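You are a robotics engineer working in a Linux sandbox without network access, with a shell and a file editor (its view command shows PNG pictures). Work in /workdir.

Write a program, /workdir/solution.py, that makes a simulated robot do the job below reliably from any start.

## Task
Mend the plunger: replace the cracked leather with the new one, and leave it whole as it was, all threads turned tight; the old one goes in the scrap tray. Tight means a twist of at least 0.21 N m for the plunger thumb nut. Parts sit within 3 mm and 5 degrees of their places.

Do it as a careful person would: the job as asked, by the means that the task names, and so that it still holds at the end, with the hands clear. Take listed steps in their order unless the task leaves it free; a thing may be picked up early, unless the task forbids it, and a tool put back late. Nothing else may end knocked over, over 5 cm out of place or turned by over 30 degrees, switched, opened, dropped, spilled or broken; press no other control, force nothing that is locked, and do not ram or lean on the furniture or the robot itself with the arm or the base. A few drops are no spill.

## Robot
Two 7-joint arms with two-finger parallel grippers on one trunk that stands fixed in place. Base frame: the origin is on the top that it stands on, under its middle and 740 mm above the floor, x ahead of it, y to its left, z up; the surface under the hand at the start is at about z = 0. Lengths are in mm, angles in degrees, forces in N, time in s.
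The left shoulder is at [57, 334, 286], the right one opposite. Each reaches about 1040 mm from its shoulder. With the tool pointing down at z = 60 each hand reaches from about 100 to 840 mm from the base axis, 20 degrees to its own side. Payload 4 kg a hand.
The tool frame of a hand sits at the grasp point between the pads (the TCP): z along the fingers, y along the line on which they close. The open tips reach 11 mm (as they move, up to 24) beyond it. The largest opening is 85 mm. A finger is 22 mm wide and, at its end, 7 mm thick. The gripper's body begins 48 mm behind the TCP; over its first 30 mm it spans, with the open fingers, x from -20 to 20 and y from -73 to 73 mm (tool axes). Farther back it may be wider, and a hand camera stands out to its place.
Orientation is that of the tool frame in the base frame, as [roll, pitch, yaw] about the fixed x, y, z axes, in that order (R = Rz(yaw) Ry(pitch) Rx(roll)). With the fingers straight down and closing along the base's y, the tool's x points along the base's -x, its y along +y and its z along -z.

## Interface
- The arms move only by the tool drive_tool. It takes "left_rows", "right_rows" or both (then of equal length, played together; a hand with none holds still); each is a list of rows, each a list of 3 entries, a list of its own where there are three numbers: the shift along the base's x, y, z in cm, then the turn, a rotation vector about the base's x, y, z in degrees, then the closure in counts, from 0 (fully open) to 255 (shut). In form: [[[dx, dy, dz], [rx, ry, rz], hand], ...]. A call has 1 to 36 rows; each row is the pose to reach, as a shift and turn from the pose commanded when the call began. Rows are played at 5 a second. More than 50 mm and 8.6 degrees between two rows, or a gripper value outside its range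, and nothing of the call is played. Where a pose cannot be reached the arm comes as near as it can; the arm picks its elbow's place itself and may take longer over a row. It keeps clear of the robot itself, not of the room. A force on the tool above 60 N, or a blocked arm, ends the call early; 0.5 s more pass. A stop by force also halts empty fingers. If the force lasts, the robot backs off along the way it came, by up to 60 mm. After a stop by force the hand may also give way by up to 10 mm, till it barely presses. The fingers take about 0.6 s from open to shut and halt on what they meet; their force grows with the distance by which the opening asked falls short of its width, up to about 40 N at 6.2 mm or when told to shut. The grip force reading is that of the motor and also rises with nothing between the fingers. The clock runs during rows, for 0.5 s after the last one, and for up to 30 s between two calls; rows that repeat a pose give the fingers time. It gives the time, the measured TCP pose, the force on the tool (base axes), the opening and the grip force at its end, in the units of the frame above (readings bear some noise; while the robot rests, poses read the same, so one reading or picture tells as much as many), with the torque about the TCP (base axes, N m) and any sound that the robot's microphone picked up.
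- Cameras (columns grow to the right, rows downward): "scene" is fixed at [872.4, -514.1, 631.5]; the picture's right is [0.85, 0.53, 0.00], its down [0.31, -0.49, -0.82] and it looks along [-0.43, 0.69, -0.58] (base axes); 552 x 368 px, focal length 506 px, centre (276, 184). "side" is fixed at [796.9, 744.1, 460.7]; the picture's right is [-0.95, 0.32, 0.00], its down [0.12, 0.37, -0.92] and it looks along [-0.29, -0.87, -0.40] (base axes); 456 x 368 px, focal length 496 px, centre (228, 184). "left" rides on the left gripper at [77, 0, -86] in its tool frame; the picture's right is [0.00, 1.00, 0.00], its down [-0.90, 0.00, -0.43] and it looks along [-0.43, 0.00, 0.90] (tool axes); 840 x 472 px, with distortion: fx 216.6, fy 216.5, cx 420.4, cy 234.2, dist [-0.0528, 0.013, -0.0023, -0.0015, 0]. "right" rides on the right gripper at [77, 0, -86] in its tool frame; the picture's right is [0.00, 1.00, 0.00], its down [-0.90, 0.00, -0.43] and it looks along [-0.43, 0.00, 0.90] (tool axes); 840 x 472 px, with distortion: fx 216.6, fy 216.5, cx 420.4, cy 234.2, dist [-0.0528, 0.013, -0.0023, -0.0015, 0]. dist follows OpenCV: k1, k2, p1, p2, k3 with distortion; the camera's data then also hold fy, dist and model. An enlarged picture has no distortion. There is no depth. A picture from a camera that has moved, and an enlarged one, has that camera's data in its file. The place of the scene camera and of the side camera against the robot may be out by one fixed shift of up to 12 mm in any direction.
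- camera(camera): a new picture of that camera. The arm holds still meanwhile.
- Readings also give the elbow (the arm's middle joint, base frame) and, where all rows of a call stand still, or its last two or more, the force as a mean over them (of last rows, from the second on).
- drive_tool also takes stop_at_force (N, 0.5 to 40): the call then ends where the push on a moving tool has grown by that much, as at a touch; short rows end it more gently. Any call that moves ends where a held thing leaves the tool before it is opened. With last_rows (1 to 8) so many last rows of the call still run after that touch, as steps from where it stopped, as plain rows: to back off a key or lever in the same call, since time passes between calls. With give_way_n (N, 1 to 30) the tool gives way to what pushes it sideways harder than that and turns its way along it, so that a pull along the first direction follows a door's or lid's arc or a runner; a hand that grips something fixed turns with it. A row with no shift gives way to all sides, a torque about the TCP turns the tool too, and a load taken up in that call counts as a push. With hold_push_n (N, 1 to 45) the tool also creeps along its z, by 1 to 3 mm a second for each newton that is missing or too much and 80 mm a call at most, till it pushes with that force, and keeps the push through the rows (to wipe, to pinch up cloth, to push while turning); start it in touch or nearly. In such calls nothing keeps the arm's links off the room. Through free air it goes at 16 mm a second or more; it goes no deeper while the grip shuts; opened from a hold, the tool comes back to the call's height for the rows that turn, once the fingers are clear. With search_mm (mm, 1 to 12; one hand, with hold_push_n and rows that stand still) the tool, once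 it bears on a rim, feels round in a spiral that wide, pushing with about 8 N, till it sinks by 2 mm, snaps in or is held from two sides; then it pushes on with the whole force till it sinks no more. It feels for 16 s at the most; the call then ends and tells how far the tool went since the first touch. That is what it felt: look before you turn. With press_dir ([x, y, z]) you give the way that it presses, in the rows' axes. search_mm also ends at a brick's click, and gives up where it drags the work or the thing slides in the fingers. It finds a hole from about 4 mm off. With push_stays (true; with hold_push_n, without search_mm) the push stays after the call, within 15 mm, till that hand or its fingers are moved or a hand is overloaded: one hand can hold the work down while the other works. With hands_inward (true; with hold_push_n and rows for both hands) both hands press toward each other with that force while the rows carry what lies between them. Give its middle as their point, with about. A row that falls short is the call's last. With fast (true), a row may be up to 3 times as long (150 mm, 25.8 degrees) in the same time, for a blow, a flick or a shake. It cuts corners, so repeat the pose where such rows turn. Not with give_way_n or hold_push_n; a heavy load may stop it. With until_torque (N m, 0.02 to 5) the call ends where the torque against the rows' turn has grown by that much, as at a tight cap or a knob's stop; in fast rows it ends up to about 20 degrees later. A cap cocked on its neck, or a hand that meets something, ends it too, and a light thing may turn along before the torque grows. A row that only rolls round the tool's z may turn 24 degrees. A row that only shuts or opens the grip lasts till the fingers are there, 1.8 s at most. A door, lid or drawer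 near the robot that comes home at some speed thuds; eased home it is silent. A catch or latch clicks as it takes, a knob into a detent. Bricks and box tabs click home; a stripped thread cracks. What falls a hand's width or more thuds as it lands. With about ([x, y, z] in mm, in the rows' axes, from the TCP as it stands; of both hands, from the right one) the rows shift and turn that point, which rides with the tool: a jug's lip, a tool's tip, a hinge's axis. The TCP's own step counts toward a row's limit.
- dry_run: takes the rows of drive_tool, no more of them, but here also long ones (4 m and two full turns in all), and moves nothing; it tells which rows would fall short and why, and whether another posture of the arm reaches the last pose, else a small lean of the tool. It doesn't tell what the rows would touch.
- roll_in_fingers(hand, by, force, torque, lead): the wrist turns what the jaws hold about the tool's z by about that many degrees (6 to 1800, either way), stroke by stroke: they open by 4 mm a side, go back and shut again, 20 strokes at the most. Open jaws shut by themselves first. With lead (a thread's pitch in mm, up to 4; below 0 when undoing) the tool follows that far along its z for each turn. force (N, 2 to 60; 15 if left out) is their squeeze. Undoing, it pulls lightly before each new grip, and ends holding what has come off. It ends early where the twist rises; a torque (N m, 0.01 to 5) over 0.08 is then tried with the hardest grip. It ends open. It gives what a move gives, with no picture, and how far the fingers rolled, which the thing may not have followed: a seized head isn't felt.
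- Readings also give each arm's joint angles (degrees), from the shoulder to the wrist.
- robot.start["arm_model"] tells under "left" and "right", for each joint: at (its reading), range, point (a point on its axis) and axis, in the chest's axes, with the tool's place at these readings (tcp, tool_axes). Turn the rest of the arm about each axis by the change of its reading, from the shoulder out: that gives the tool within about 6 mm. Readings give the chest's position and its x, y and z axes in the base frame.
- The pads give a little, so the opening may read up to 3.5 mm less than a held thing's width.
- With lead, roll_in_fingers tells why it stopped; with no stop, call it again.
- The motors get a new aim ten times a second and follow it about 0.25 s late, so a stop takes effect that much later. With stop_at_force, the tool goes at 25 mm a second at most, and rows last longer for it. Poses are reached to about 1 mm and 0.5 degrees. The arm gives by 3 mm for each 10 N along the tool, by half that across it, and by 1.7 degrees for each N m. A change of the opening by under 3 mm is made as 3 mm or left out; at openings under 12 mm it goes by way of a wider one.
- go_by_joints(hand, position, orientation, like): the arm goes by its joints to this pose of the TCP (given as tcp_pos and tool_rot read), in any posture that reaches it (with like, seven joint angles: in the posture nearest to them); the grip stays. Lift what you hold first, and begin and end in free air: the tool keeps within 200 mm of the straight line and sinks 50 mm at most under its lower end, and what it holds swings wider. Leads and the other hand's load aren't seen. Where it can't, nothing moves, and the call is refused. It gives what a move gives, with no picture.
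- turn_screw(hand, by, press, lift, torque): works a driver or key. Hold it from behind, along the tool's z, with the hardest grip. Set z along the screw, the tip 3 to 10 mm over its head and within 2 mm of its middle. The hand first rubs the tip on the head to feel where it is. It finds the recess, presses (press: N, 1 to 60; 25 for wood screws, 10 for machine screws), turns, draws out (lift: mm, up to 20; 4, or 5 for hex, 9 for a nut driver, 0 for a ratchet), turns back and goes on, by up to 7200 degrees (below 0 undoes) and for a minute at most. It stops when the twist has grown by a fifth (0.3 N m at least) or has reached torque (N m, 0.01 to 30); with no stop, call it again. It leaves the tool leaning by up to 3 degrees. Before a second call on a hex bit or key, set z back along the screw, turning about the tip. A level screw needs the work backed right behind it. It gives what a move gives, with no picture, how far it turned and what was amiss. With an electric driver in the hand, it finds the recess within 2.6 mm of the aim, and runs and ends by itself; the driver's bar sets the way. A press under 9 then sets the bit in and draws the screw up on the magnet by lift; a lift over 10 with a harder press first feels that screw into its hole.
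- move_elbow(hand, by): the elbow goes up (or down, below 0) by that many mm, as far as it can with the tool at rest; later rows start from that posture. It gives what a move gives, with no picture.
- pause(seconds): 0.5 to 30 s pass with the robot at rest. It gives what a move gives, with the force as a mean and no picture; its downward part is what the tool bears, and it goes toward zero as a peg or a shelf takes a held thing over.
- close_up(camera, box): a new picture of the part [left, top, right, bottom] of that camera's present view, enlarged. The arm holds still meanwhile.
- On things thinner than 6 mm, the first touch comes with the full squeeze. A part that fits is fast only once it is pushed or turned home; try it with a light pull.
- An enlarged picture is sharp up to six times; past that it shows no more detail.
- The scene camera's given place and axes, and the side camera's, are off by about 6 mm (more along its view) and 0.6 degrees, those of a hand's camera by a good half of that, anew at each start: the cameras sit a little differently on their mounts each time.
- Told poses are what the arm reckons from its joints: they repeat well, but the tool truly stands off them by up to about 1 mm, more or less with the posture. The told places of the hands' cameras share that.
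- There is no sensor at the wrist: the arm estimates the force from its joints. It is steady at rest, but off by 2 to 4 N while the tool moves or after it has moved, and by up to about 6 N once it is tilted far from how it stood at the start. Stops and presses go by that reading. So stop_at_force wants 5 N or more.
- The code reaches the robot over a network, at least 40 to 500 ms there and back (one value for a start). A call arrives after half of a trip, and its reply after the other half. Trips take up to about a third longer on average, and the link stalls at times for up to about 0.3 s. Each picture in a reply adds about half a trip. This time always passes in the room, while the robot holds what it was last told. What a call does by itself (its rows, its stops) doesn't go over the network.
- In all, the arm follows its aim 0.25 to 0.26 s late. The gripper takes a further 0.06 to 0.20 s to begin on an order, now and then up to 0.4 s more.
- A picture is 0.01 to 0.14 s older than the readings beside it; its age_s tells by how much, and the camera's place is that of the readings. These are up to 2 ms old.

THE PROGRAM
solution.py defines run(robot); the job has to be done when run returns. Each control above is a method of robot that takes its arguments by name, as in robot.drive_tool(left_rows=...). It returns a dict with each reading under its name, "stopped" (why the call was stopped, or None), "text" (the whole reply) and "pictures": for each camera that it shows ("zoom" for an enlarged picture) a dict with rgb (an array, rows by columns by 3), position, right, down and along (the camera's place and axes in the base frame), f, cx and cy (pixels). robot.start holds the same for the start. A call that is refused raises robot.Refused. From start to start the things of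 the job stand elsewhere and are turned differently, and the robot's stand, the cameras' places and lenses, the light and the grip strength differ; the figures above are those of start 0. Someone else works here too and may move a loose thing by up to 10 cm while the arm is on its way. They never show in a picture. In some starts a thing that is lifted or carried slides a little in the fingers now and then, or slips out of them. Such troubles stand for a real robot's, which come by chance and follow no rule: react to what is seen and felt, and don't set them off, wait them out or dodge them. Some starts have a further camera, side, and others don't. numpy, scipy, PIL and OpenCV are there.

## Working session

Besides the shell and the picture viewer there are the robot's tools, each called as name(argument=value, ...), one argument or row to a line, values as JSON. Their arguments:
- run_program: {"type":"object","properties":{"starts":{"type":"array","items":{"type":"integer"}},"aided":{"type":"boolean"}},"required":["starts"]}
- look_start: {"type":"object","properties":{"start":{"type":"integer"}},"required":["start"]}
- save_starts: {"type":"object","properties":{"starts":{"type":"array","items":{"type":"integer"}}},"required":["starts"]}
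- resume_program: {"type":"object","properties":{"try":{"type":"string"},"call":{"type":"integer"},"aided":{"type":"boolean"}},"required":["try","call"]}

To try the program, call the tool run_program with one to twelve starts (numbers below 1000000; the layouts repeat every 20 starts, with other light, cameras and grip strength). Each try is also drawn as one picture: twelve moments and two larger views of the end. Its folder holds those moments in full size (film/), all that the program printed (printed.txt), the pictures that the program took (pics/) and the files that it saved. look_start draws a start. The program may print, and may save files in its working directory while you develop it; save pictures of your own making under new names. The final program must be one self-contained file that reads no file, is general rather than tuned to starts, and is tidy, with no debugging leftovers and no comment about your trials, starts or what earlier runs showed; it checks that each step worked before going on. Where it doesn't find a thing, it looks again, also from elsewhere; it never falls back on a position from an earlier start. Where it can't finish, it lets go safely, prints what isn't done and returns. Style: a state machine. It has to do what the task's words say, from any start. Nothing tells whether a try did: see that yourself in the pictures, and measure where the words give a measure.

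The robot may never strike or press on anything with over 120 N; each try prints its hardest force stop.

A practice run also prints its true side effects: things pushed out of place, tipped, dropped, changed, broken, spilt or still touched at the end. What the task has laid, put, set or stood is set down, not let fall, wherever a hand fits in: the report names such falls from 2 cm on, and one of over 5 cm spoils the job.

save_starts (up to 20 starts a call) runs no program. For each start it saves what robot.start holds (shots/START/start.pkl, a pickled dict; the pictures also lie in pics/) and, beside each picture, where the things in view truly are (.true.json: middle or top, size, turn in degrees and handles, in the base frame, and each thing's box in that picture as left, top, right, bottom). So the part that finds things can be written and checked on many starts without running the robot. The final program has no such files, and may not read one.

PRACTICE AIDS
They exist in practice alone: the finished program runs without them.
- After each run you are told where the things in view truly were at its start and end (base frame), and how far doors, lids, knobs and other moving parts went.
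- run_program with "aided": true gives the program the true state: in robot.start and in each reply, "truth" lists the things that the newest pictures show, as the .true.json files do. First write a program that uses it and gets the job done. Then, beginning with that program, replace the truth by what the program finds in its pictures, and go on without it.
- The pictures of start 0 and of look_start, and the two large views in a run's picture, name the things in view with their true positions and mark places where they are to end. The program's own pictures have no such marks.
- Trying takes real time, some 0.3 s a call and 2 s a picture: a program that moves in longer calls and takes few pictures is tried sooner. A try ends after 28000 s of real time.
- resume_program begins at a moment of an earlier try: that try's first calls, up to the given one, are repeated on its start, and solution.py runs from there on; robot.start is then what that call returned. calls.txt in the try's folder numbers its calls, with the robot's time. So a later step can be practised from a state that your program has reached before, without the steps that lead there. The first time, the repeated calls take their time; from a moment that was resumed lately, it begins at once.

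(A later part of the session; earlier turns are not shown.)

```bash
cd /workdir; cat dev.py; cut -c1-330 runs/017_start54/log.txt | head -90
```

```text
# ======================= development hooks (not part of the final program)
import pickle as _pk, functools as _ft, traceback as _tb
_D = dict(truth={}, n=0, last=None, job=None)
_TN = {'thumb nut': 'plunger thumb nut', 'spreader': 'iron spreader', 'new leather': 'new leather', 'cracked leather': 'cracked leather', 'scrap tray': 'scrap tray'}
_log = open('log.txt', 'w')
def L(*a):
    print('%6.1f' % _D['job'].link.readings['time_s'] if _D['job'] else '', *a, file=_log); _log.flush()
def _r(a, n=1): return np.round(np.asarray(a, float), n).tolist()
_call = Link.call
def _call2(self, control, **a):
    try:
        rep = _call(self, control, **a)
    except Setback as e:
        L('  REFUSED', control, e); raise
    _D['n'] += 1
    for t in rep.get('truth') or []: _D['truth'][t['name']] = t
    extra = [s for s in rep['text'].split('\n') if s and not s.startswith(('left_', 'right_', 'chest', 'time', 'stop', 'truth', 'right joints', 'left joints', 'right mean', 'left mean', 'picture', '{', '['))]
    if control in ('drive_tool', 'roll_in_fingers', 'go_by_joints'):
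        h = a.get('hand') or ('left' if 'left_rows' in a else 'right')
        L('    #%d %s %s' % (_D['n'], control[:4], h[0]), rep[h + '_tcp_pos'], _r(rep[h + '_tool_rot'], 0), 'F', rep[h + '_contact_force'], 'Tz', rep[h + '_ft_torque'][2], 'o', rep[h + '_opening'], 'g', rep[h + '_grip_force'],
          'j', [int(x) for x in rep[h + '_joint angles']], (rep['stopped'] or '')[:150], [e[:110] for e in extra] or '')
    return rep
Link.call = _call2
_vi = View.__init__
def _vi2(self, picture, shift=(0., 0., 0.), frame=(np.zeros(3), LEVEL)):
    _vi(self, picture, shift, frame); self.n = _D['n']; self.frame = frame; self.rgb = picture['rgb']
    j = _D['job']
    _pk.dump(dict(pic={k: v for k, v in picture.items() if k != 'rgb'}, jpg=cv2.imencode('.png', picture['rgb'][:, :, ::-1])[1], shift=shift, frame=frame, truth=_D['truth'], state=_D.get('state'),
                  last={k: v for k, v in j.link.readings.items() if k not in ('pictures', 'text', 'arm_model')}), open('v%03d.pkl' % self.n, 'wb'))
View.__init__ = _vi2
_find = View.find
def _find2(self, shape, places, *a, **k):
    f = _find(self, shape, places, *a, **k)
    th = [t for t in (NUT, SPREADER, NEW, OLD, TRAY, BOARD, BLOCK) if t.shape is shape]
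    if th:
        t = _D['truth'].get(_TN.get(th[0].name)); mid = self.frame[0] + self.frame[1] @ shape.middle(f)
        L('  v%03d find' % self.n, th[0].name, _r(f.foot), 'axis', _r(f.axes[:, 2], 2), 'e%.2f c%.2f' % (f.edges, f.colour), 'err', t and _r(mid - t['centre']), t and t.get('tilt'))
    else:
        _D.setdefault('stk', []).append('%d:%.2f/%.2f' % (len(shape.sections) - 1, f.edges, f.colour))
    return f
View.find = _find2
def _wrap(name, after=None):
    f = getattr(Job, name)
    @_ft.wraps(f)
    def g(self, *a, **k):
        if after is None: _D['state'] = name; L('STATE', name, 'call', _D['n'], [p.name for p in self.stack], self.held and self.held.name)
        _D['stk'] = []
        try:
            r = f(self, *a, **k)
        except Setback as e:
            L('  SETBACK', name, e, {n: (t.get('centre'), t.get('tilt')) for n, t in _D['truth'].items() if n in _TN.values()} if after is None else '', _D['stk']); raise
        if after: after(self, r)
        return r
    setattr(Job, name, g)
for _n in 'survey gauge unscrew pull_spreader lift_leather fetch park scrap fit tighten screw_down inspect recover give_up turn_over'.split():
    if hasattr(Job, _n): _wrap(_n)
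_wrap('read_stack', lambda s, r: L('  stack', [p.name for p in s.stack], _r(s.stud), sorted(_D['stk'], key=lambda x: -float(x[2:6]) * (1 + float(x[7:])))[:6], 'shift', _r(s.main.camera_shift)))
_wrap('see_plunger', lambda s, r: L('  see', r, _r(s.stud), _D['stk']))
_wrap('check_hold', lambda s, r: L('  hold', _r(s.hold.foot), _r(s.hold.axes[:, 2], 2), 'e%.2f' % s.hold.edges))
def run(robot):
    job = Job(robot); _D['job'] = job
    try:
        job.run()
    except Exception:
        L(_tb.format_exc()); raise
    L('END', {n: (t.get('centre'), t.get('tilt'), t.get('yaw')) for n, t in _D['truth'].items()})
   0.0 STATE survey call 0 ['cracked leather', 'spreader', 'thumb nut'] None
   1.2     #1 driv r [461.0, -288.0, 380.0] [180.0, 0.0, 180.0] F [-1.1, 1.5, -1.2] Tz 0.02 o 85.2 g 0.1 j [-41, 32, -84, 77, 32, 97, 142]  
   9.5     #2 go_b r [400.4, -380.0, 380.1] [-180.0, 0.0, -7.0] F [-1.0, 0.7, -0.2] Tz -0.09 o 85.2 g 0.1 j [-47, 7, -44, 87, 4, 87, -4]  
  10.6     #3 driv l [454.4, 70.5, 379.8] [-180.0, 0.0, -180.0] F [0.0, 1.0, 1.2] Tz 0.0 o 85.2 g 0.0 j [21, 23, -19, 65, 7, 92, 140]  
  18.8     #4 go_b l [399.7, 380.0, 380.0] [180.0, 0.0, 8.0] F [-1.0, -1.3, -0.4] Tz -0.03 o 85.2 g 0.0 j [-47, 7, -43, 87, 4, 87, -4]  
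  18.8   v005 find work board [647.5, -165.9, -0.0] axis [-0.0, 0.0, 1.0] e0.95 c1.00 err None None
  18.8   v006 find plunger [622.2, -167.8, 9.0] axis [-0.0, 0.0, 1.0] e0.90 c0.88 err None None
  18.8   v007 find scrap tray [814.4, -140.5, 9.0] axis [-0.0, -0.0, 1.0] e0.87 c1.00 err None None
  18.8   v008 find new leather [468.0, -86.7, 8.5] axis [-0.02, 0.01, 1.0] e0.85 c0.91 err [10.8, 0.4, -1.1] 0
  18.8 STATE gauge call 8 ['cracked leather', 'spreader', 'thumb nut'] None
  26.4     #9 driv r [621.8, -167.3, 138.6] [180.0, -0.0, 16.0] F [0.0, 0.5, 0.7] Tz -0.01 o 85.2 g 0.0 j [-2, 51, -40, 68, 32, 70, -21]  
  27.5     #10 driv r [621.6, -167.8, 139.1] [180.0, -0.0, 16.0] F [0.0, 0.7, 0.9] Tz -0.02 o 85.2 g 0.1 j [-2, 51, -40, 68, 32, 70, -21]  
  32.1     #12 driv r [617.7, -167.6, 138.8] [180.0, -0.0, 127.0] F [-0.4, 1.2, 0.2] Tz -0.05 o 85.2 g 0.1 j [-10, 59, -63, 69, 51, 79, 78]  
  33.2     #13 driv r [617.8, -166.4, 138.8] [180.0, -0.0, 127.0] F [-0.7, 1.7, 0.6] Tz -0.03 o 85.2 g 0.1 j [-9, 59, -63, 69, 51, 79, 78]  
  38.6     #15 driv r [614.5, -166.1, 139.9] [-180.0, 0.0, -20.0] F [-1.0, 0.6, 0.0] Tz -0.08 o 85.2 g 0.0 j [0, 49, -33, 70, 26, 68, -54]  
  41.5     #16 driv r [611.5, -165.3, 138.7] [-180.0, 0.0, -93.0] F [-0.5, 0.8, 0.8] Tz -0.07 o 85.2 g 0.0 j [8, 45, -14, 71, 11, 64, -117]  
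  42.6     #17 driv r [611.6, -166.9, 138.8] [-180.0, 0.0, -93.0] F [-0.7, 1.1, 0.8] Tz -0.03 o 85.2 g 0.0 j [8, 45, -14, 72, 11, 64, -117]  
  47.1     #19 driv r [615.6, -172.7, 139.1] [180.0, -0.0, 16.0] F [-0.3, 0.8, -0.9] Tz 0.02 o 85.2 g 0.1 j [-3, 51, -41, 70, 33, 70, -21]  
  48.2     #20 driv r [615.6, -172.5, 139.2] [180.0, -0.0, 16.0] F [-0.2, 0.9, -0.9] Tz 0.02 o 85.2 g 0.0 j [-3, 51, -41, 70, 33, 70, -22]  
  48.2 STATE unscrew call 21 ['cracked leather', 'spreader', 'thumb nut'] None
  50.2     #22 driv r [615.3, -168.5, 137.7] [180.0, -0.0, 17.0] F [-0.4, 0.1, -0.4] Tz -0.01 o 85.2 g 0.1 j [-3, 51, -41, 70, 33, 70, -21]  
  50.2   stack ['cracked leather', 'spreader', 'thumb nut'] [614.6, -168.6, 58.0] ['3:0.71/1.00', '3:0.67/1.00', '3:0.63/1.00', '3:0.71/0.69', '3:0.60/0.96', '3:0.59/0.96'] shift [-3.8, 1.0, 3.0]
  55.1     #24 driv r [615.3, -168.6, 137.8] [180.0, -0.0, 16.0] F [-0.3, 0.2, -0.3] Tz -0.02 o 52.4 g 0.1 j [-3, 51, -41, 70, 33, 70, -21]  
  55.1   v025 find thumb nut [615.5, -168.2, 88.8] axis [-0.0, 0.0, 1.0] e0.55 c1.00 err [-0.5, 0.8, 1.8] 0
  57.7     #26 driv r [614.6, -168.2, 115.4] [180.0, -0.0, 17.0] F [0.0, 0.4, 1.4] Tz 0.02 o 52.4 g 0.0 j [-3, 52, -40, 72, 34, 67, -22]  
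  58.9     #27 driv r [614.7, -168.2, 115.7] [180.0, -0.0, 16.0] F [0.0, 0.4, 1.4] Tz 0.0 o 52.4 g 0.0 j [-3, 52, -40, 72, 34, 67, -22]  
  59.9     #28 driv r [614.7, -168.1, 115.6] [-180.0, 0.0, 16.0] F [0.0, 0.7, 1.3] Tz -0.07 o 52.4 g 0.1 j [-3, 53, -40, 71, 34, 67, -22]  
  61.0     #29 driv r [614.5, -169.2, 115.7] [-180.0, 0.0, 16.0] F [0.0, 1.2, 0.8] Tz -0.04 o 52.4 g 0.0 j [-3, 53, -40, 71, 34, 67, -22]  
  62.1     #30 driv r [614.5, -169.3, 115.8] [-180.0, -0.0, 16.0] F [-0.5, 1.4, 0.8] Tz -0.09 o 52.4 g 0.0 j [-3, 52, -40, 72, 34, 66, -22]  
 124.2     #31 roll r [615.7, -168.6, 119.7] [-180.0, 0.0, -154.0] F [0.6, 0.9, -0.5] Tz -0.07 o 46.8 g 0.0 j [-8, 57, -55, 71, 46, 72, 160]  ['fingers rolled: -730.0', 'strokes: 5']
 124.2   v032 find thumb nut [614.0, -168.7, 91.7] axis [-0.0, -0.0, 1.0] e0.58 c1.00 err [-2.0, 0.3, 1.6] 0
 125.8     #33 driv r [614.8, -168.2, 118.6] [180.0, 0.0, -154.0] F [-0.2, 0.4, 0.3] Tz -0.09 o 46.8 g 0.2 j [-8, 57, -55, 71, 46, 73, 160]  
 126.9     #34 driv r [614.8, -168.3, 118.6] [180.0, 0.0, -154.0] F [-0.2, 0.4, 0.3] Tz -0.09 o 46.8 g 0.0 j [-8, 57, -55, 71, 46, 73, 160]  
 197.8     #35 roll r [615.7, -168.9, 123.2] [180.0, 0.0, -154.0] F [-0.2, 0.5, 0.6] Tz -0.01 o 45.6 g 0.0 j [-6, 54, -48, 71, 40, 70, 163]  ['fingers rolled: -720.0', 'strokes: 5']
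 197.8   v036 find thumb nut [613.9, -169.0, 95.0] axis [0.0, 0.0, 1.0] e0.60 c1.00 err [-2.1, -0.0, 0.9] 0
 199.4     #37 driv r [615.0, -168.6, 122.0] [180.0, 0.0, -154.0] F [0.0, -0.1, 0.8] Tz 0.01 o 45.6 g 0.0 j [-6, 54, -48, 71, 40, 70, 163]  
 200.5     #38 driv r [615.0, -168.5, 122.1] [180.0, 0.0, -154.0] F [0.0, -0.2, 0.8] Tz 0.0 o 45.6 g 0.2 j [-6, 54, -48, 71, 40, 70, 163]  
 201.6     #39 driv r [614.8, -168.6, 120.9] [-180.0, -0.0, -154.0] F [0.1, -0.6, 1.2] Tz 0.01 o 45.6 g 0.0 j [-5, 55, -48, 71, 40, 70, 163]  
 273.6     #40 roll r [615.3, -168.5, 124.5] [-180.0, 0.0, -154.0] F [-0.4, 1.0, 1.5] Tz 0.0 o 45.6 g 0.0 j [-5, 53, -46, 71, 38, 69, 164]  ['fingers rolled: -720.0', 'strokes: 5']
 273.6   v041 find thumb nut [613.7, -168.9, 97.9] axis [0.0, 0.0, 1.0] e0.61 c1.00 err [-2.3, 0.1, 1.9] 0
 275.2     #42 driv r [614.6, -168.6, 124.8] [180.0, -0.0, -154.0] F [-0.6, 1.0, 1.4] Tz -0.05 o 45.6 g 0.1 j [-5, 54, -46, 71, 38, 70, 164]  
 338.2     #43 roll r [615.9, -168.5, 127.2] [180.0, -0.0, -151.0] F [-0.4, 0.3, -0.7] Tz -0.13 o 45.6 g 0.0 j [-5, 54, -46, 70, 38, 71, 168]  ['fingers rolled: -541.0', 'strokes: 5']
 338.2   v044 find thumb nut [613.8, -168.8, 97.7] axis [-0.0, -0.0, 1.0] e0.60 c0.99 err [-2.2, 0.2, 1.7] 0
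 339.8     #45 driv r [614.8, -168.8, 124.9] [180.0, 0.0, -151.0] F [-0.1, -0.5, -0.7] Tz -0.14 o 45.6 g 0.0 j [-5, 54, -46, 71, 38, 70, 167]  
 402.8     #46 roll r [615.1, -168.7, 127.3] [-180.0, 0.0, -162.0] F [0.1, 0.2, 0.3] Tz 0.0 o 46.4 g 0.2 j [-4, 52, -44, 71, 36, 69, 157]  ['fingers rolled: -531.0', 'strokes: 5']
 402.8   v047 find thumb nut [613.6, -168.5, 98.0] axis [0.0, -0.0, 1.0] e0.60 c0.98 err [-2.4, -0.5, 1.9] 0
 404.3     #48 driv r [614.5, -168.4, 124.7] [-180.0, 0.0, -162.0] F [-0.8, 0.1, 1.0] Tz 0.05 o 46.4 g 0.0 j [-4, 53, -44, 71, 36, 69, 157]  
 471.9     #49 roll r [616.0, -168.3, 126.8] [180.0, -0.0, 27.0] F [0.5, -0.1, 1.7] Tz 0.02 o 46.8 g 0.2 j [14, 45, -3, 72, 3, 62, 8]  ['fingers rolled: -365.0', 'strokes: 6']
 471.9   v050 find thumb nut [615.3, -168.1, 97.2] axis [0.0, -0.0, 1.0] e0.60 c1.00 err [-0.7, -0.1, 1.2] 0
 473.4     #51 driv r [614.5, -168.4, 124.0] [180.0, 0.0, 27.0] F [0.2, 0.0, 1.5] Tz 0.02 o 46.8 g 0.1 j [14, 45, -4, 72, 3, 62, 8]  
 543.1     #52 roll r [615.1, -168.8, 127.1] [180.0, 0.0, -153.0] F [0.7, 0.5, -0.2] Tz -0.1 o 45.6 g 0.0 j [-5, 53, -46, 71, 38, 70, 166]  ['fingers rolled: -721.0', 'strokes: 6']
 543.1   v053 find thumb nut [613.5, -168.7, 98.2] axis [-0.0, 0.0, 1.0] e0.58 c0.99 err [-2.5, -0.7, 2.2] 0
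 544.8     #54 driv r [615.0, -168.6, 124.8] [180.0, 0.0, -153.0] F [1.1, 0.2, -0.1] Tz -0.04 o 45.6 g 0.2 j [-5, 53, -46, 71, 38, 70, 165]  
 545.8     #55 driv r [615.1, -168.5, 125.1] [180.0, 0.0, -153.0] F [1.1, 0.1, -0.2] Tz -0.02 o 45.6 g 0.1 j [-5, 53, -46, 71, 38, 70, 165]  
 547.0     #56 driv r [614.0, -168.4, 125.0] [180.0, 0.0, -153.0] F [1.1, 0.2, 0.1] Tz -0.07 o 45.6 g 0.0 j [-5, 53, -46, 71, 38, 69, 165]  
 548.1     #57 driv r [614.0, -168.3, 124.9] [180.0, 0.0, -153.0] F [1.2, 0.2, 0.1] Tz -0.06 o 45.6 g 0.0 j [-5, 53, -46, 71, 38, 69, 165]  
 611.0     #58 roll r [616.5, -167.5, 128.2] [-180.0, -1.0, -150.0] F [-0.7, 0.7, 0.3] Tz -0.07 o 46.8 g 0.0 j [-4, 54, -46, 69, 38, 71, 169]  ['fingers rolled: -541.0', 'strokes: 5']
 611.0   v059 find thumb nut [614.0, -168.2, 97.2] axis [-0.0, -0.0, 1.0] e0.61 c0.98 err [-2.0, -0.2, 1.2] 0
 612.6     #60 driv r [614.3, -168.5, 124.3] [-180.0, 0.0, -150.0] F [-0.6, 0.8, -0.6] Tz -0.11 o 46.8 g 0.0 j [-5, 53, -46, 71, 38, 69, 168]  
 675.5     #61 roll r [614.4, -168.6, 127.4] [180.0, 0.0, -161.0] F [0.7, 1.4, 0.4] Tz -0.13 o 46.4 g 0.1 j [-4, 52, -44, 71, 36, 69, 158]  ['fingers rolled: -531.0', 'strokes: 5']
 675.5   v062 find thumb nut [613.6, -168.3, 97.6] axis [-0.0, -0.0, 1.0] e0.59 c0.98 err [-1.4, -0.3, 1.5] 0
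 677.1     #63 driv r [614.5, -168.6, 124.2] [180.0, 0.0, -161.0] F [0.3, 1.0, 0.6] Tz -0.13 o 46.4 g 0.1 j [-4, 53, -44, 71, 36, 68, 158]  
 740.6     #64 roll r [615.4, -168.2, 127.4] [180.0, 0.0, -157.0] F [-0.7, 1.5, -0.7] Tz -0.04 o 47.3 g 0.0 j [-5, 53, -45, 71, 37, 69, 162]  ['fingers rolled: -541.0', 'strokes: 5']
 740.6   v065 find thumb nut [613.7, -168.4, 97.7] axis [-0.0, -0.0, 1.0] e0.57 c0.99 err [-1.3, -0.4, 1.7] 0
 742.2     #66 driv r [614.4, -168.8, 124.7] [-180.0, 0.0, -157.0] F [0.1, 1.6, 0.0] Tz -0.06 o 47.3 g 0.0 j [-4, 53, -45, 71, 37, 69, 162]  
 804.8     #67 roll r [615.9, -168.0, 127.4] [180.0, 0.0, -158.0] F [-0.1, 1.1, -0.2] Tz -0.08 o 47.3 g 0.0 j [-4, 53, -45, 71, 37, 69, 162]  ['fingers rolled: -541.0', 'strokes: 5']
 804.8   v068 find thumb nut [613.5, -168.5, 97.8] axis [-0.0, -0.0, 1.0] e0.58 c0.99 err [-1.5, -0.5, 1.7] 0
 806.4     #69 driv r [614.7, -169.0, 124.1] [180.0, 0.0, -158.0] F [-1.0, 1.0, -0.2] Tz -0.18 o 47.3 g 0.1 j [-5, 53, -45, 71, 37, 69, 161]  
 807.5     #70 driv r [614.8, -168.9, 124.3] [180.0, 0.0, -158.0] F [-1.0, 1.1, -0.2] Tz -0.18 o 47.3 g 0.1 j [-5, 53, -45, 71, 37, 69, 161]  
 808.6     #71 driv r [614.8, -168.9, 124.3] [180.0, 0.0, -158.0] F [-1.0, 0.9, -0.2] Tz -0.2 o 47.3 g 0.1 j [-5, 53, -45, 71, 37, 69, 161]  
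 809.8     #72 driv r [614.3, -167.9, 124.8] [-180.0, -0.0, -158.0] F [-1.1, 1.2, -0.3] Tz -0.17 o 47.3 g 0.1 j [-4, 53, -44, 71, 37, 69, 161]  
 872.7     #73 roll r [614.6, -168.4, 127.4] [180.0, 0.0, -158.0] F [-1.2, 1.3, -0.3] Tz -0.07 o 47.3 g 0.0 j [-5, 53, -45, 71, 37, 69, 161]  ['fingers rolled: -541.0', 'strokes: 5']
 872.7   v074 find thumb nut [613.0, -168.5, 98.5] axis [0.0, -0.0, 1.0] e0.57 c0.99 err [-2.0, -0.5, 2.4] 0
 874.3     #75 driv r [614.6, -168.5, 125.4] [180.0, 0.0, -158.0] F [-1.1, 1.3, 0.2] Tz -0.08 o 47.3 g 0.0 j [-5, 53, -45, 71, 37, 69, 161]  
 874.3   SETBACK unscrew the nut does not come off {'new leather': ([456.0, -88.0, 18.0], 0), 'iron spreader': ([615.0, -168.0, 75.0], 0), 'plunger thumb nut': ([615.0, -168.0, 103.0], 0), 'cracked leather': ([615.0, -168.0, 67.0], 0), 'scrap tray': ([805.0, -137.0, 23.0], 0)} ['3:0.71/1.00', '3:0.67/1.00', '3:0.63/1.00', '3:0.6
 874.3 STATE recover call 75 ['cracked leather', 'spreader', 'thumb nut'] None
 875.8     #76 driv r [614.7, -168.5, 125.5] [180.0, 0.0, -158.0] F [-1.1, 1.3, 0.2] Tz -0.05 o 57.1 g 0.0 j [-5, 53, -45, 71, 37, 69, 161]  
 876.9     #77 driv r [614.4, -168.6, 134.3] [180.0, 0.0, -158.0] F [0.6, 1.3, -0.7] Tz -0.04 o 57.1 g 0.0 j [-5, 52, -45, 70, 36, 70, 161]  
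 881.6     #78 driv r [615.1, -168.1, 137.7] [-180.0, -0.0, 54.0] F [-0.4, 1.1, -1.4] Tz -0.15 o 57.1 g 0.1 j [10, 45, -10, 71, 8, 64, 32]  
 883.5     #79 driv r [614.4, -168.9, 137.3] [180.0, 0.0, 16.0] F [0.5, 0.8, 1.5] Tz -0.05 o 57.1 g 0.1 j [15, 44, -1, 71, 0, 64, 0]  
 883.5   stack ['cracked leather', 'spreader', 'thumb nut'] [614.1, -168.3, 58.0] ['3:0.70/1.00', '3:0.65/1.00', '3:0.64/1.00', '3:0.63/1.00', '3:0.62/1.00', '3:0.62/0.99'] shift [-3.8, 1.0, 3.0]
 883.5 STATE unscrew call 80 ['cracked leather', 'spreader', 'thumb nut'] None
 883.5   stack ['cracked leather', 'spreader', 'thumb nut'] [614.1, -168.4, 58.0] ['3:0.70/1.00', '3:0.65/1.00', '3:0.64/1.00', '3:0.63/1.00', '3:0.62/1.00', '3:0.62/1.00'] shift [-3.8, 1.0, 3.0]
 892.0     #82 driv r [614.4, -168.9, 137.4] [180.0, 0.0, 16.0] F [0.5, 0.7, 1.4] Tz -0.05 o 52.4 g 0.1 j [15, 44, -1, 71, 0, 64, 0]  
 892.0   v083 find thumb nut [614.8, -168.2, 97.7] axis [-0.0, 0.0, 1.0] e0.61 c1.00 err [-0.2, -0.2, 1.6] 0
 894.1     #84 driv r [614.1, -168.3, 124.9] [-180.0, -0.0, 16.0] F [0.2, 0.9, 0.7] Tz -0.06 o 52.4 g 0.0 j [15, 45, -1, 72, 0, 61, 0]  
 895.2     #85 driv r [614.3, -168.2, 124.9] [180.0, 0.0, 16.0] F [0.1, 1.6, 0.0] Tz -0.13 o 52.4 g 0.1 j [15, 45, -1, 72, 1, 62, 0]  
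 966.8     #86 roll r [614.4, -168.4, 125.8] [179.0, 0.0, 30.0] F [-0.3, 2.0, -0.3] Tz -0.2 o 46.8 g 0.1 j [13, 45, -5, 72, 4, 62, 10]  ['fingers rolled: -485.0', 'strokes: 7']
 966.8   v087 find thumb nut [614.7, -168.0, 97.4] axis [0.0, -0.0, 1.0] e0.60 c1.00 err [-0.3, 0.0, 1.4] 0
 968.4     #88 driv r [614.7, -168.5, 125.0] [180.0, 0.0, 30.0] F [0.1, 1.7, -0.2] Tz -0.06 o 46.8 g 0.1 j [13, 45, -5, 72, 4, 62, 10]  
```

```bash
cd /workdir; sed -n 832,890p sol.py
```

```text
        if self.stud is None:
            return self.survey
        arm = self.main
        self.withdraw_helper()
        if self.held is not None and not arm.holds(self.held):
            self.places[self.held], self.held = Place(at_height(arm.pose()[0], BOARD_TOP)), None
        if self.held is None:
            arm.grip(max(arm.read('opening') + 10, 40))
        self.rise()
        self.read_stack()
        return self.next_step()

    def give_up(self):
        """Lets go as safely as it can and tells what is left undone."""
        steps = [self.withdraw_helper, self.rise]
        if self.held is not None:
            steps.append(self.park)
        elif self.main.read('grip_force') > 6:
            steps.insert(1, lambda: self.main.grip(self.main.read('opening') + 12))
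        for step in steps + [arm.stand_by for arm in self.arms]:
            try:
                step()
            except Setback as setback:
                print(f'While letting go: {setback}')
        undone = [f'the {part.name} is not fitted' for index, part in enumerate(MENDED)
                  if self.stack[:index + 1] != MENDED[:index + 1]]
        undone += ['the nut is not tight'] * (not self.tight)
        undone += ['the cracked leather is not in the scrap tray'] * (not self.scrapped)
        print('Not done: ' + ('; '.join(undone) or 'the last inspection') + '.')

    # ---- handling

    def flying_height(self, axes):
        """The TCP's height at which the fingers and their load clear everything."""
        points = hand_points(0)
        if self.held is not None:
            points = np.vstack([points, self.hold.foot + self.held.shape.points @ self.hold.axes.T])
        return FLYING - (points @ axes.T)[:, 2].min()

    def rise(self):
        position, axes = self.main.aim
        height = self.flying_height(axes)
        if position[2] < height - 1:
            self.main.move(at_height(position, height), pace=20)

    def travel(self, position, axes, opening=None):
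        """Goes to a pose, over the top of everything unless it is close by."""
        arm = self.main
        here, here_axes = arm.aim
        pace = 35 if self.held is None else 25
        if distance(here[:2], position[:2]) > 12 or np.linalg.norm(turn_vector(axes @ here_axes.T)) > 12:
            self.rise()
            if opening is not None:
                arm.set_opening(opening)
            arm.move(at_height(position, max(position[2], self.flying_height(axes))), axes, pace)
        elif opening is not None:
            arm.set_opening(opening)
        if distance(arm.aim[0], position) > 1 or opening is not None:
            arm.move(position, axes, pace)
```

```bash
cd /workdir; grep -n -E "roll|STATE|SETBACK|find thumb" runs/017_start40/log.txt | cut -c1-260 | head -40; echo; for s in 52 56 58 49; do echo == $s; grep -E "roll|STATE|find thumb" runs/017_start$s/log.txt | cut -c1-250 | sed -e 's/j \[[^]]*\]//' | head -20; done
```

```text
1:   0.0 STATE survey call 0 ['cracked leather', 'spreader', 'thumb nut'] None
10:  18.4 STATE gauge call 8 ['cracked leather', 'spreader', 'thumb nut'] None
20:  47.0 STATE unscrew call 21 ['cracked leather', 'spreader', 'thumb nut'] None
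24:  52.9   v025 find thumb nut [542.7, 32.7, 89.0] axis [0.0, -0.0, 1.0] e0.51 c0.85 err [-0.3, 0.7, 1.9] 0
27: 118.0     #28 roll l [542.7, 32.9, 118.9] [-179.0, 0.0, 158.0] F [1.1, 0.9, 2.8] Tz 0.11 o 46.8 g 0.1 j [49, 47, 34, 76, -28, 64, -169]  ['fingers rolled: -730.0', 'strokes: 5']
28: 118.0   v029 find thumb nut [541.4, 33.7, 91.6] axis [0.0, -0.0, 1.0] e0.59 c1.00 err [-1.6, 1.7, 1.5] 0
30: 190.4     #31 roll l [542.6, 32.8, 122.1] [-179.0, 0.0, 158.0] F [0.6, 1.4, 2.7] Tz 0.2 o 45.5 g 0.0 j [50, 47, 37, 76, -30, 65, -168]  ['fingers rolled: -720.0', 'strokes: 5']
31: 190.4   v032 find thumb nut [541.2, 33.9, 94.9] axis [0.0, -0.0, 1.0] e0.60 c1.00 err [-1.8, 1.9, 1.9] 0
33: 263.7     #34 roll l [542.5, 32.6, 126.4] [-180.0, -0.0, 158.0] F [-0.6, 1.3, 2.4] Tz 0.26 o 45.5 g 0.1 j [51, 48, 38, 75, -30, 67, -168]  ['fingers rolled: -720.0', 'strokes: 5']
34: 263.7   v035 find thumb nut [541.3, 33.5, 97.4] axis [-0.0, -0.0, 1.0] e0.62 c1.00 err [-1.7, 1.5, 1.3] 0
39: 287.3     #40 roll l [542.6, 32.8, 129.7] [-180.0, 0.0, 158.0] F [1.0, 1.8, -0.6] Tz -0.05 o 30.4 g 39.8 j [51, 47, 38, 76, -30, 66, -168] it has come off its thread and is still held ['fingers rolled: -180.0', 'strokes: 2']
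40: 287.3   v041 find thumb nut [541.0, 34.1, 103.3] axis [0.0, 0.0, 1.0] e0.57 c1.00 err [-2.0, 1.1, 1.2] 0
42: 288.9   v043 find thumb nut [1.5, 0.6, 27.1] axis [-0.0, -0.0, -1.0] e0.58 c1.00 err [-1.8, 1.0, 0.7] 0
44: 288.9 STATE park call 43 ['cracked leather', 'spreader'] thumb nut
49: 298.2   v048 find thumb nut [-0.7, -0.7, 27.5] axis [0.0, -0.0, -1.0] e0.57 c1.00 err [-1.4, 1.0, 0.6] 0
55: 305.3 STATE pull_spreader call 52 ['cracked leather', 'spreader'] None
78: 348.0   SETBACK pull_spreader stopped in row 17 (left hand): the held thing left the tool; the commanded pose is now the measured one {'new leather': ([517.0, -135.0, 18.0], 0), 'iron spreader': ([542.0, 32.0, 75.0], 0), 'plunger thumb nut': ([465.0, 108.0
79: 348.0 STATE recover call 74 ['cracked leather', 'spreader'] None
88: 367.9 STATE pull_spreader call 82 ['cracked leather', 'spreader'] None
113: 420.9 STATE park call 105 ['cracked leather'] spreader
116: 425.6   SETBACK park the left hand fell short of its aim {'new leather': ([517.0, -135.0, 18.0], 0), 'iron spreader': ([569.0, -9.0, 124.0], 0), 'plunger thumb nut': ([464.0, 108.0, 16.0], 0), 'cracked leather': ([541.0, 33.0, 67.0], 0), 'scrap tray': ([4
117: 425.6 STATE recover call 107 ['cracked leather'] spreader
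120: 427.9 STATE park call 109 ['cracked leather'] spreader
129: 441.3 STATE lift_leather call 116 ['cracked leather'] None
140: 459.1 STATE scrap call 125 [] cracked leather
152: 472.0   SETBACK scrap the cracked leather did not come to stand where it should {'new leather': ([517.0, -135.0, 18.0], 0), 'iron spreader': ([613.0, -58.0, 22.0], 0), 'plunger thumb nut': ([464.0, 108.0, 16.0], 0), 'cracked leather': ([484.0, 226.0, 22.0
153: 472.0 STATE recover call 135 [] cracked leather
157: 476.0 STATE scrap call 138 [] cracked leather
166: 487.4   SETBACK scrap the cracked leather did not come to stand where it should {'new leather': ([517.0, -135.0, 18.0], 0), 'iron spreader': ([613.0, -58.0, 22.0], 0), 'plunger thumb nut': ([464.0, 108.0, 16.0], 0), 'cracked leather': ([484.0, 225.0, 22.0
167: 487.4 STATE recover call 145 [] cracked leather
171: 491.5 STATE scrap call 148 [] cracked leather
180: 502.9   SETBACK scrap the cracked leather did not come to stand where it should {'new leather': ([517.0, -135.0, 18.0], 0), 'iron spreader': ([613.0, -58.0, 22.0], 0), 'plunger thumb nut': ([464.0, 108.0, 16.0], 0), 'cracked leather': ([484.0, 225.0, 22.0
181: 502.9 STATE recover call 155 [] cracked leather
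185: 506.8 STATE scrap call 158 [] cracked leather
194: 518.4   SETBACK scrap the cracked leather did not come to stand where it should {'new leather': ([517.0, -135.0, 18.0], 0), 'iron spreader': ([613.0, -58.0, 22.0], 0), 'plunger thumb nut': ([464.0, 108.0, 16.0], 0), 'cracked leather': ([485.0, 225.0, 22.0
195: 518.4 STATE recover call 165 [] cracked leather
199: 522.6 STATE scrap call 168 [] cracked leather
208: 533.9   SETBACK scrap the cracked leather did not come to stand where it should {'new leather': ([517.0, -135.0, 18.0], 0), 'iron spreader': ([613.0, -58.0, 22.0], 0), 'plunger thumb nut': ([464.0, 108.0, 16.0], 0), 'cracked leather': ([485.0, 225.0, 22.0
209: 533.9 STATE recover call 175 [] cracked leather
213: 537.8 STATE scrap call 178 [] cracked leather

== 52
   0.0 STATE survey call 0 ['cracked leather', 'spreader', 'thumb nut'] None
  19.7 STATE gauge call 8 ['cracked leather', 'spreader', 'thumb nut'] None
  55.0 STATE unscrew call 21 ['cracked leather', 'spreader', 'thumb nut'] None
  62.4   v025 find thumb nut [558.5, -104.8, 88.9] axis [0.0, -0.0, 1.0] e0.55 c1.00 err [-0.5, 0.2, 1.9] 0
 132.6     #31 roll r [558.9, -104.9, 118.6] [180.0, 0.0, -136.0] F [1.6, 1.8, -2.2] Tz 0.27 o 47.2 g 0.0   ['fingers rolled: -740.0', 'strokes: 5']
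 132.6   v032 find thumb nut [556.8, -105.9, 91.3] axis [-0.0, -0.0, 1.0] e0.60 c1.00 err [-2.2, -0.9, 0.3] 0
 206.2     #34 roll r [558.1, -105.4, 122.3] [-180.0, 0.0, -135.0] F [1.9, 0.4, -0.8] Tz 0.25 o 47.2 g 0.1   ['fingers rolled: -720.0', 'strokes: 5']
 206.2   v035 find thumb nut [556.5, -106.1, 95.0] axis [-0.0, 0.0, 1.0] e0.60 c1.00 err [-2.5, -1.1, 1.0] 0
 281.2     #38 roll r [558.2, -104.9, 125.8] [-180.0, 0.0, -145.0] F [1.2, 1.6, -2.2] Tz 0.2 o 47.2 g 0.1   ['fingers rolled: -710.0', 'strokes: 5']
 281.2   v039 find thumb nut [556.4, -105.7, 97.5] axis [-0.0, -0.0, 1.0] e0.61 c1.00 err [-2.6, -0.7, 1.5] 0
 340.5     #41 roll r [558.5, -104.6, 125.4] [180.0, 0.0, 68.0] F [1.0, 0.0, -1.6] Tz 0.23 o 47.6 g 0.0  it turns too hard, or the strokes slip, at about 0.66 N m ['fingers rolled: -193.0', 'strokes: 6']
 340.5   v042 find thumb nut [557.9, -103.7, 97.9] axis [0.0, 0.0, 1.0] e0.58 c1.00 err [-1.1, 1.3, 1.8] 0
 395.7     #47 roll r [558.4, -104.7, 126.0] [180.0, -1.0, 37.0] F [0.6, 0.4, -1.9] Tz 0.16 o 47.6 g 0.1  it turns too hard, or the strokes slip, at about 0.65 N m ['fingers rolled: -189.0', 'strokes: 6']
 395.7   v048 find thumb nut [558.0, -104.7, 97.3] axis [0.0, 0.0, 1.0] e0.65 c1.00 err [-0.0, 0.3, 1.3] 0
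 481.2     #50 roll r [557.9, -105.2, 126.0] [180.0, 0.0, -16.0] F [0.5, 2.3, -0.9] Tz 0.12 o 47.2 g 0.0   ['fingers rolled: -488.0', 'strokes: 9']
 481.2   v051 find thumb nut [558.0, -105.5, 97.2] axis [0.0, -0.0, 1.0] e0.59 c1.00 err [0.0, -0.5, 1.2] 0
 558.3     #53 roll r [558.1, -105.1, 125.5] [180.0, 0.0, 67.0] F [0.4, 1.0, -2.5] Tz 0.08 o 47.6 g 0.1  it turns too hard, or the strokes slip, at about 0.66 N m ['fingers rolled: -424.0', 'strokes: 9']
 558.3   v054 find thumb nut [557.8, -104.0, 97.6] axis [0.0, 0.0, 1.0] e0.59 c1.00 err [-0.2, 1.0, 1.6] 0
 644.1     #56 roll r [558.0, -105.8, 125.9] [180.0, 0.0, 67.0] F [1.1, 1.7, -2.4] Tz 0.17 o 47.6 g 0.1  it turns too hard, or the strokes slip, at about 0.63 N m ['fingers rolled: -394.0', 'strokes: 10']
 644.1   v057 find thumb nut [557.6, -104.2, 97.8] axis [0.0, 0.0, 1.0] e0.60 c1.00 err [-1.4, 0.8, 1.7] 0
== 56
   0.0 STATE survey call 0 ['cracked leather', 'spreader', 'thumb nut'] None
  19.1 STATE gauge call 8 ['cracked leather', 'spreader', 'thumb nut'] None
  51.7 STATE unscrew call 21 ['cracked leather', 'spreader', 'thumb nut'] None
  58.3   v025 find thumb nut [688.3, -158.3, 89.9] axis [0.0, -0.0, 1.0] e0.55 c1.00 err [0.3, 0.7, 2.9] 0
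 141.2     #29 roll r [687.3, -158.8, 121.0] [-180.0, 0.0, -164.0] F [-2.6, 0.0, -1.2] Tz -0.11 o 47.2 g 0.1   ['fingers rolled: -900.0', 'strokes: 6']
 141.2   v030 find thumb nut [685.6, -158.9, 92.6] axis [-0.0, 0.0, 1.0] e0.59 c0.99 err [-2.4, 0.1, 1.6] 0
 215.4     #33 roll r [687.8, -158.6, 123.1] [-180.0, 0.0, -165.0] F [-3.3, 1.5, 0.3] Tz -0.11 o 47.2 g 0.1   ['fingers rolled: -720.0', 'strokes: 5']
 215.4   v034 find thumb nut [685.5, -158.9, 95.7] axis [0.0, 0.0, 1.0] e0.60 c0.99 err [-2.5, 0.1, 1.7] 0
 288.6     #36 roll r [687.1, -158.3, 125.1] [-180.0, 0.0, -175.0] F [-3.8, 0.8, 0.1] Tz -0.05 o 47.2 g 0.1   ['fingers rolled: -710.0', 'strokes: 5']
 288.6   v037 find thumb nut [684.8, -158.7, 98.4] axis [0.0, 0.0, 1.0] e0.62 c1.00 err [-3.2, 0.3, 2.3] 0
 361.1     #41 roll r [686.6, -158.7, 125.3] [180.0, 0.0, -0.0] F [-2.1, -0.2, 0.1] Tz 0.07 o 46.8 g 0.0   ['fingers rolled: -355.0', 'strokes: 6']
 361.1   v042 find thumb nut [687.6, -158.1, 97.6] axis [0.0, 0.0, 1.0] e0.59 c1.00 err [-0.4, 0.9, 1.5] 0
 433.7     #44 roll r [686.9, -158.8, 126.8] [180.0, -1.0, -175.0] F [-2.4, -0.1, -0.8] Tz -0.03 o 46.1 g 0.0   ['fingers rolled: -731.0', 'strokes: 6']
 433.7   v045 find thumb nut [685.1, -158.7, 98.3] axis [0.0, 0.0, 1.0] e0.65 c1.00 err [-2.9, 0.3, 2.3] 0
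 503.9     #47 roll r [688.2, -158.7, 126.3] [180.0, -0.0, -2.0] F [-1.6, -0.6, -0.6] Tz -0.15 o 46.8 g 0.0   ['fingers rolled: -355.0', 'strokes: 6']
 503.9   v048 find thumb nut [687.5, -158.4, 97.5] axis [0.0, 0.0, 1.0] e0.61 c1.00 err [-0.5, 0.6, 1.5] 0
 576.4     #50 roll r [686.7, -158.6, 127.3] [180.0, 0.0, -177.0] F [-1.4, 0.8, -0.8] Tz -0.02 o 45.6 g 0.1   ['fingers rolled: -731.0', 'strokes: 6']
 576.4   v051 find thumb nut [685.4, -158.6, 98.0] axis [-0.0, -0.0, 1.0] e0.61 c1.00 err [-2.6, 0.4, 1.9] 0
 642.4     #53 roll r [687.4, -158.6, 126.9] [180.0, 0.0, -170.0] F [-2.6, -0.1, 1.4] Tz -0.09 o 46.3 g 0.0   ['fingers rolled: -551.0', 'strokes: 5']
 642.4   v054 find thumb nut [685.3, -158.6, 97.8] axis [-0.0, 0.0, 1.0] e0.64 c0.99 err [-2.7, 0.4, 1.8] 0
== 58
   0.0 STATE survey call 0 ['cracked leather', 'spreader', 'thumb nut'] None
  20.1 STATE gauge call 9 ['cracked leather', 'spreader', 'thumb nut'] None
  52.8 STATE unscrew call 22 ['cracked leather', 'spreader', 'thumb nut'] None
  59.8   v026 find thumb nut [605.8, 110.1, 88.8] axis [0.0, -0.0, 1.0] e0.53 c0.99 err [1.8, 1.1, 1.8] 0
 125.9     #29 roll l [604.9, 109.7, 118.1] [-179.0, -0.0, 168.0] F [-0.8, 0.6, -0.3] Tz 0.01 o 45.5 g 0.2   ['fingers rolled: -730.0', 'strokes: 5']
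 125.9   v030 find thumb nut [603.3, 110.6, 92.2] axis [-0.0, 0.0, 1.0] e0.56 c1.00 err [-1.7, 0.6, 2.2] 0
 200.7     #33 roll l [604.6, 109.7, 122.7] [-180.0, 0.0, 168.0] F [0.3, -2.3, -0.5] Tz -0.21 o 45.5 g 0.1   ['fingers rolled: -720.0', 'strokes: 5']
 200.7   v034 find thumb nut [603.8, 110.7, 95.0] axis [-0.0, 0.0, 1.0] e0.58 c1.00 err [-1.2, 0.7, 2.0] 0
 274.3     #36 roll l [604.8, 109.6, 124.9] [-180.0, 1.0, 158.0] F [-0.1, 0.8, 0.8] Tz 0.09 o 45.5 g 0.0   ['fingers rolled: -710.0', 'strokes: 5']
 274.3   v037 find thumb nut [603.3, 110.9, 98.1] axis [0.0, 0.0, 1.0] e0.61 c1.00 err [-0.7, 0.9, 2.1] 0
 347.5     #39 roll l [604.5, 109.5, 126.6] [180.0, 0.0, 50.0] F [0.9, 0.5, -1.2] Tz -0.01 o 46.5 g 0.1   ['fingers rolled: -429.0', 'strokes: 7']
 347.5   v040 find thumb nut [605.1, 111.6, 98.1] axis [0.0, -0.0, 1.0] e0.64 c1.00 err [1.1, 1.6, 2.1] 0
 424.3     #42 roll l [604.9, 110.1, 126.2] [179.0, 0.0, 21.0] F [0.1, 0.7, -2.1] Tz -0.1 o 47.5 g 0.2  it turns too hard, or the strokes slip, at about 0.61 N m ['fingers rolled: -354.0', 'strokes: 9']
 424.3   v043 find thumb nut [605.5, 111.3, 97.6] axis [0.0, 0.0, 1.0] e0.62 c1.00 err [0.5, 1.3, 1.5] 0
 512.1     #45 roll l [604.4, 109.8, 126.2] [180.0, 0.0, 61.0] F [-0.7, -1.2, -1.4] Tz -0.1 o 47.2 g 0.1   ['fingers rolled: -579.0', 'strokes: 9']
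 512.1   v046 find thumb nut [605.3, 112.4, 98.2] axis [-0.0, 0.0, 1.0] e0.60 c1.00 err [0.3, 2.4, 2.2] 0
 587.2     #51 roll l [604.8, 110.3, 128.1] [-180.0, 0.0, 160.0] F [-0.8, -0.6, -0.1] Tz 0.09 o 46.8 g 0.1   ['fingers rolled: -641.0', 'strokes: 6']
 587.2   v052 find thumb nut [603.6, 111.5, 98.3] axis [-0.0, 0.0, 1.0] e0.59 c1.00 err [-1.4, 1.5, 2.2] 0
 656.2     #57 roll l [604.9, 109.9, 127.4] [180.0, 0.0, 160.0] F [0.6, 0.2, -0.9] Tz -0.02 o 45.5 g 0.0   ['fingers rolled: -541.0', 'strokes: 5']
 656.2   v058 find thumb nut [603.4, 111.7, 98.3] axis [-0.0, 0.0, 1.0] e0.60 c1.00 err [-1.6, 1.7, 2.2] 0
== 49
   0.0 STATE survey call 0 ['cracked leather', 'spreader', 'thumb nut'] None
  19.4 STATE gauge call 8 ['cracked leather', 'spreader', 'thumb nut'] None
  48.8 STATE unscrew call 21 ['cracked leather', 'spreader', 'thumb nut'] None
  55.2   v025 find thumb nut [537.6, 31.9, 89.0] axis [0.0, 0.0, 1.0] e0.57 c1.00 err [1.6, -0.1, 2.0] 0
 120.5     #28 roll r [536.3, 32.2, 119.1] [180.0, 0.0, -133.0] F [1.4, 0.4, 2.0] Tz 0.07 o 45.6 g 0.0   ['fingers rolled: -730.0', 'strokes: 5']
 120.5   v029 find thumb nut [535.6, 30.4, 91.3] axis [-0.0, -0.0, 1.0] e0.60 c1.00 err [-0.4, -1.6, 1.2] 0
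 196.8     #34 roll r [536.1, 32.0, 121.6] [179.0, 0.0, -132.0] F [1.4, 0.3, 0.2] Tz -0.1 o 45.6 g 0.0   ['fingers rolled: -720.0', 'strokes: 5']
 196.8   v035 find thumb nut [535.5, 30.3, 94.3] axis [-0.0, -0.0, 1.0] e0.61 c1.00 err [-0.5, -1.7, 1.2] 0
 269.4     #37 roll r [535.4, 31.5, 124.1] [-180.0, 0.0, -142.0] F [2.2, 0.8, -0.1] Tz -0.06 o 45.6 g 0.0   ['fingers rolled: -710.0', 'strokes: 5']
 269.4   v038 find thumb nut [535.1, 30.2, 97.7] axis [-0.0, -0.0, 1.0] e0.62 c1.00 err [-0.9, -1.8, 1.7] 0
 341.1     #40 roll r [535.6, 32.0, 126.3] [180.0, 0.0, 111.0] F [2.9, 1.8, 2.8] Tz -0.19 o 46.4 g 0.1   ['fingers rolled: -429.0', 'strokes: 7']
 341.1   v041 find thumb nut [536.3, 32.5, 97.7] axis [-0.0, 0.0, 1.0] e0.60 c1.00 err [0.3, 0.5, 1.7] 0
 426.9     #46 roll r [536.0, 31.3, 126.7] [179.0, 0.0, 88.0] F [2.5, -0.1, -0.2] Tz 0.01 o 47.2 g 0.0  it turns too hard, or the strokes slip, at about 0.55 N m ['fingers rolled: -493.0', 'strokes: 9']
 426.9   v047 find thumb nut [536.9, 32.6, 97.7] axis [-0.0, 0.0, 1.0] e0.59 c1.00 err [0.9, 0.6, 1.6] 0
 500.2     #52 roll r [535.8, 31.2, 127.8] [180.0, 0.0, -138.0] F [0.6, 0.0, -0.6] Tz -0.11 o 46.7 g 0.0   ['fingers rolled: -671.0', 'strokes: 6']
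 500.2   v053 find thumb nut [535.8, 30.0, 97.2] axis [-0.0, -0.0, 1.0] e0.63 c1.00 err [-0.2, -2.0, 1.2] 0
 567.8     #58 roll r [536.3, 31.6, 125.5] [180.0, 0.0, -139.0] F [2.5, -1.4, 0.9] Tz 0.0 o 45.6 g 0.0   ['fingers rolled: -541.0', 'strokes: 5']
 567.8   v059 find thumb nut [536.0, 30.1, 97.5] axis [-0.0, -0.0, 1.0] e0.63 c1.00 err [-0.0, -1.9, 1.4] 0
 654.0     #64 roll r [536.3, 31.3, 126.7] [-180.0, 0.0, -18.0] F [2.0, 2.3, -0.1] Tz -0.05 o 45.6 g 0.1   ['fingers rolled: -477.0', 'strokes: 8']
 654.0   v065 find thumb nut [538.2, 29.9, 97.9] axis [0.0, -0.0, 1.0] e0.60 c1.00 err [2.2, -1.1, 1.9] 0
```

```bash
cd /workdir; grep -l "come off" runs/*/printed.txt runs/*/calls.txt | head; for d in $(grep -l "come off" runs/00*/printed.txt runs/01[0-6]*/printed.txt); do echo == $d; cut -c1-260 $d | head -40; done
```

```text
runs/005_start0/printed.txt
runs/017_start49/printed.txt
runs/017_start52/printed.txt
runs/017_start54/printed.txt
runs/017_start56/printed.txt
runs/017_start58/printed.txt
== runs/005_start0/printed.txt
time_s: 310.3
right_tcp_pos: [543.5, 30.8, 128.0]
right_tool_rot: [-179.1, -0.7, 94.7]
right_contact_force: [-0.3, -1.8, 0.4]
right_ft_torque: [0.33, -0.06, 0.04]
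right_opening: 31.2
right_grip_force: 39.6
right_joint angles: [27.7, 50.5, -18.3, 63.9, 14.0, 68.0, 49.7]
right_elbow: [348.9, -185.0, 554.9]
fingers rolled: -469.0
strokes: 8
stopped: it has come off its thread and is still held
{'stopped': 'it has come off its thread and is still held', 'time_s': 310.3, 'fingers rolled': -469.0, 'strokes': 8}
    plunger thumb nut ([543.0, 31.0, 111.0], -179.0, 1, [103.0, 118.0])
    plunger body ([548.0, 36.0, 53.0], 47.0, 0, [9.0, 98.0])
```

```bash
cd /workdir; sed -n 28,48p runs/017_start54/calls.txt | cut -c1-400; echo; sed -n 26,44p runs/017_start40/calls.txt | cut -c1-300; tail -30 runs/017_start54/printed.txt | cut -c1-300
```

```text
28 59.9 s drive_tool
29 61.0 s drive_tool
30 62.1 s drive_tool
31 124.2 s roll_in_fingers
32 124.4 s close_up
33 125.8 s drive_tool
34 126.9 s drive_tool
35 197.8 s roll_in_fingers
36 198.0 s close_up
37 199.4 s drive_tool
38 200.5 s drive_tool
39 201.6 s drive_tool
40 273.6 s roll_in_fingers
41 273.8 s close_up
42 275.2 s drive_tool
43 338.2 s roll_in_fingers
44 338.5 s close_up
45 339.8 s drive_tool
46 402.8 s roll_in_fingers
47 402.9 s close_up
48 404.3 s drive_tool

26 55.2 s drive_tool
27 56.2 s drive_tool
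28 118.0 s roll_in_fingers
29 118.1 s close_up
30 119.3 s drive_tool
31 190.4 s roll_in_fingers
32 190.6 s close_up
33 191.7 s drive_tool
34 263.7 s roll_in_fingers
35 263.8 s close_up
36 265.0 s drive_tool
37 266.0 s drive_tool
38 267.0 s drive_tool
39 268.0 s drive_tool
40 287.3 s roll_in_fingers
41 287.4 s close_up
42 288.9 s drive_tool
43 289.0 s close_up
44 290.2 s drive_tool
Setback in "unscrew": the nut does not come off
Setback in "unscrew": the nut does not come off
Setback in "unscrew": the nut does not come off
Setback in "unscrew": the nut does not come off
Setback in "unscrew": the nut does not come off
Setback in "unscrew": the nut does not come off
Setback in "unscrew": the nut does not come off
Setback in "unscrew": the nut does not come off
Setback in "unscrew": the nut does not come off
Setback in "unscrew": the nut does not come off
Setback in "unscrew": the nut does not come off
Setback in "unscrew": the nut does not come off
Setback in "unscrew": the nut does not come off
Setback in "unscrew": the nut does not come off
Setback in "unscrew": the nut does not come off
Not done: the new leather is not fitted; the spreader is not fitted; the thumb nut is not fitted; the nut is not tight; the cracked leather is not in the scrap tray.
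```

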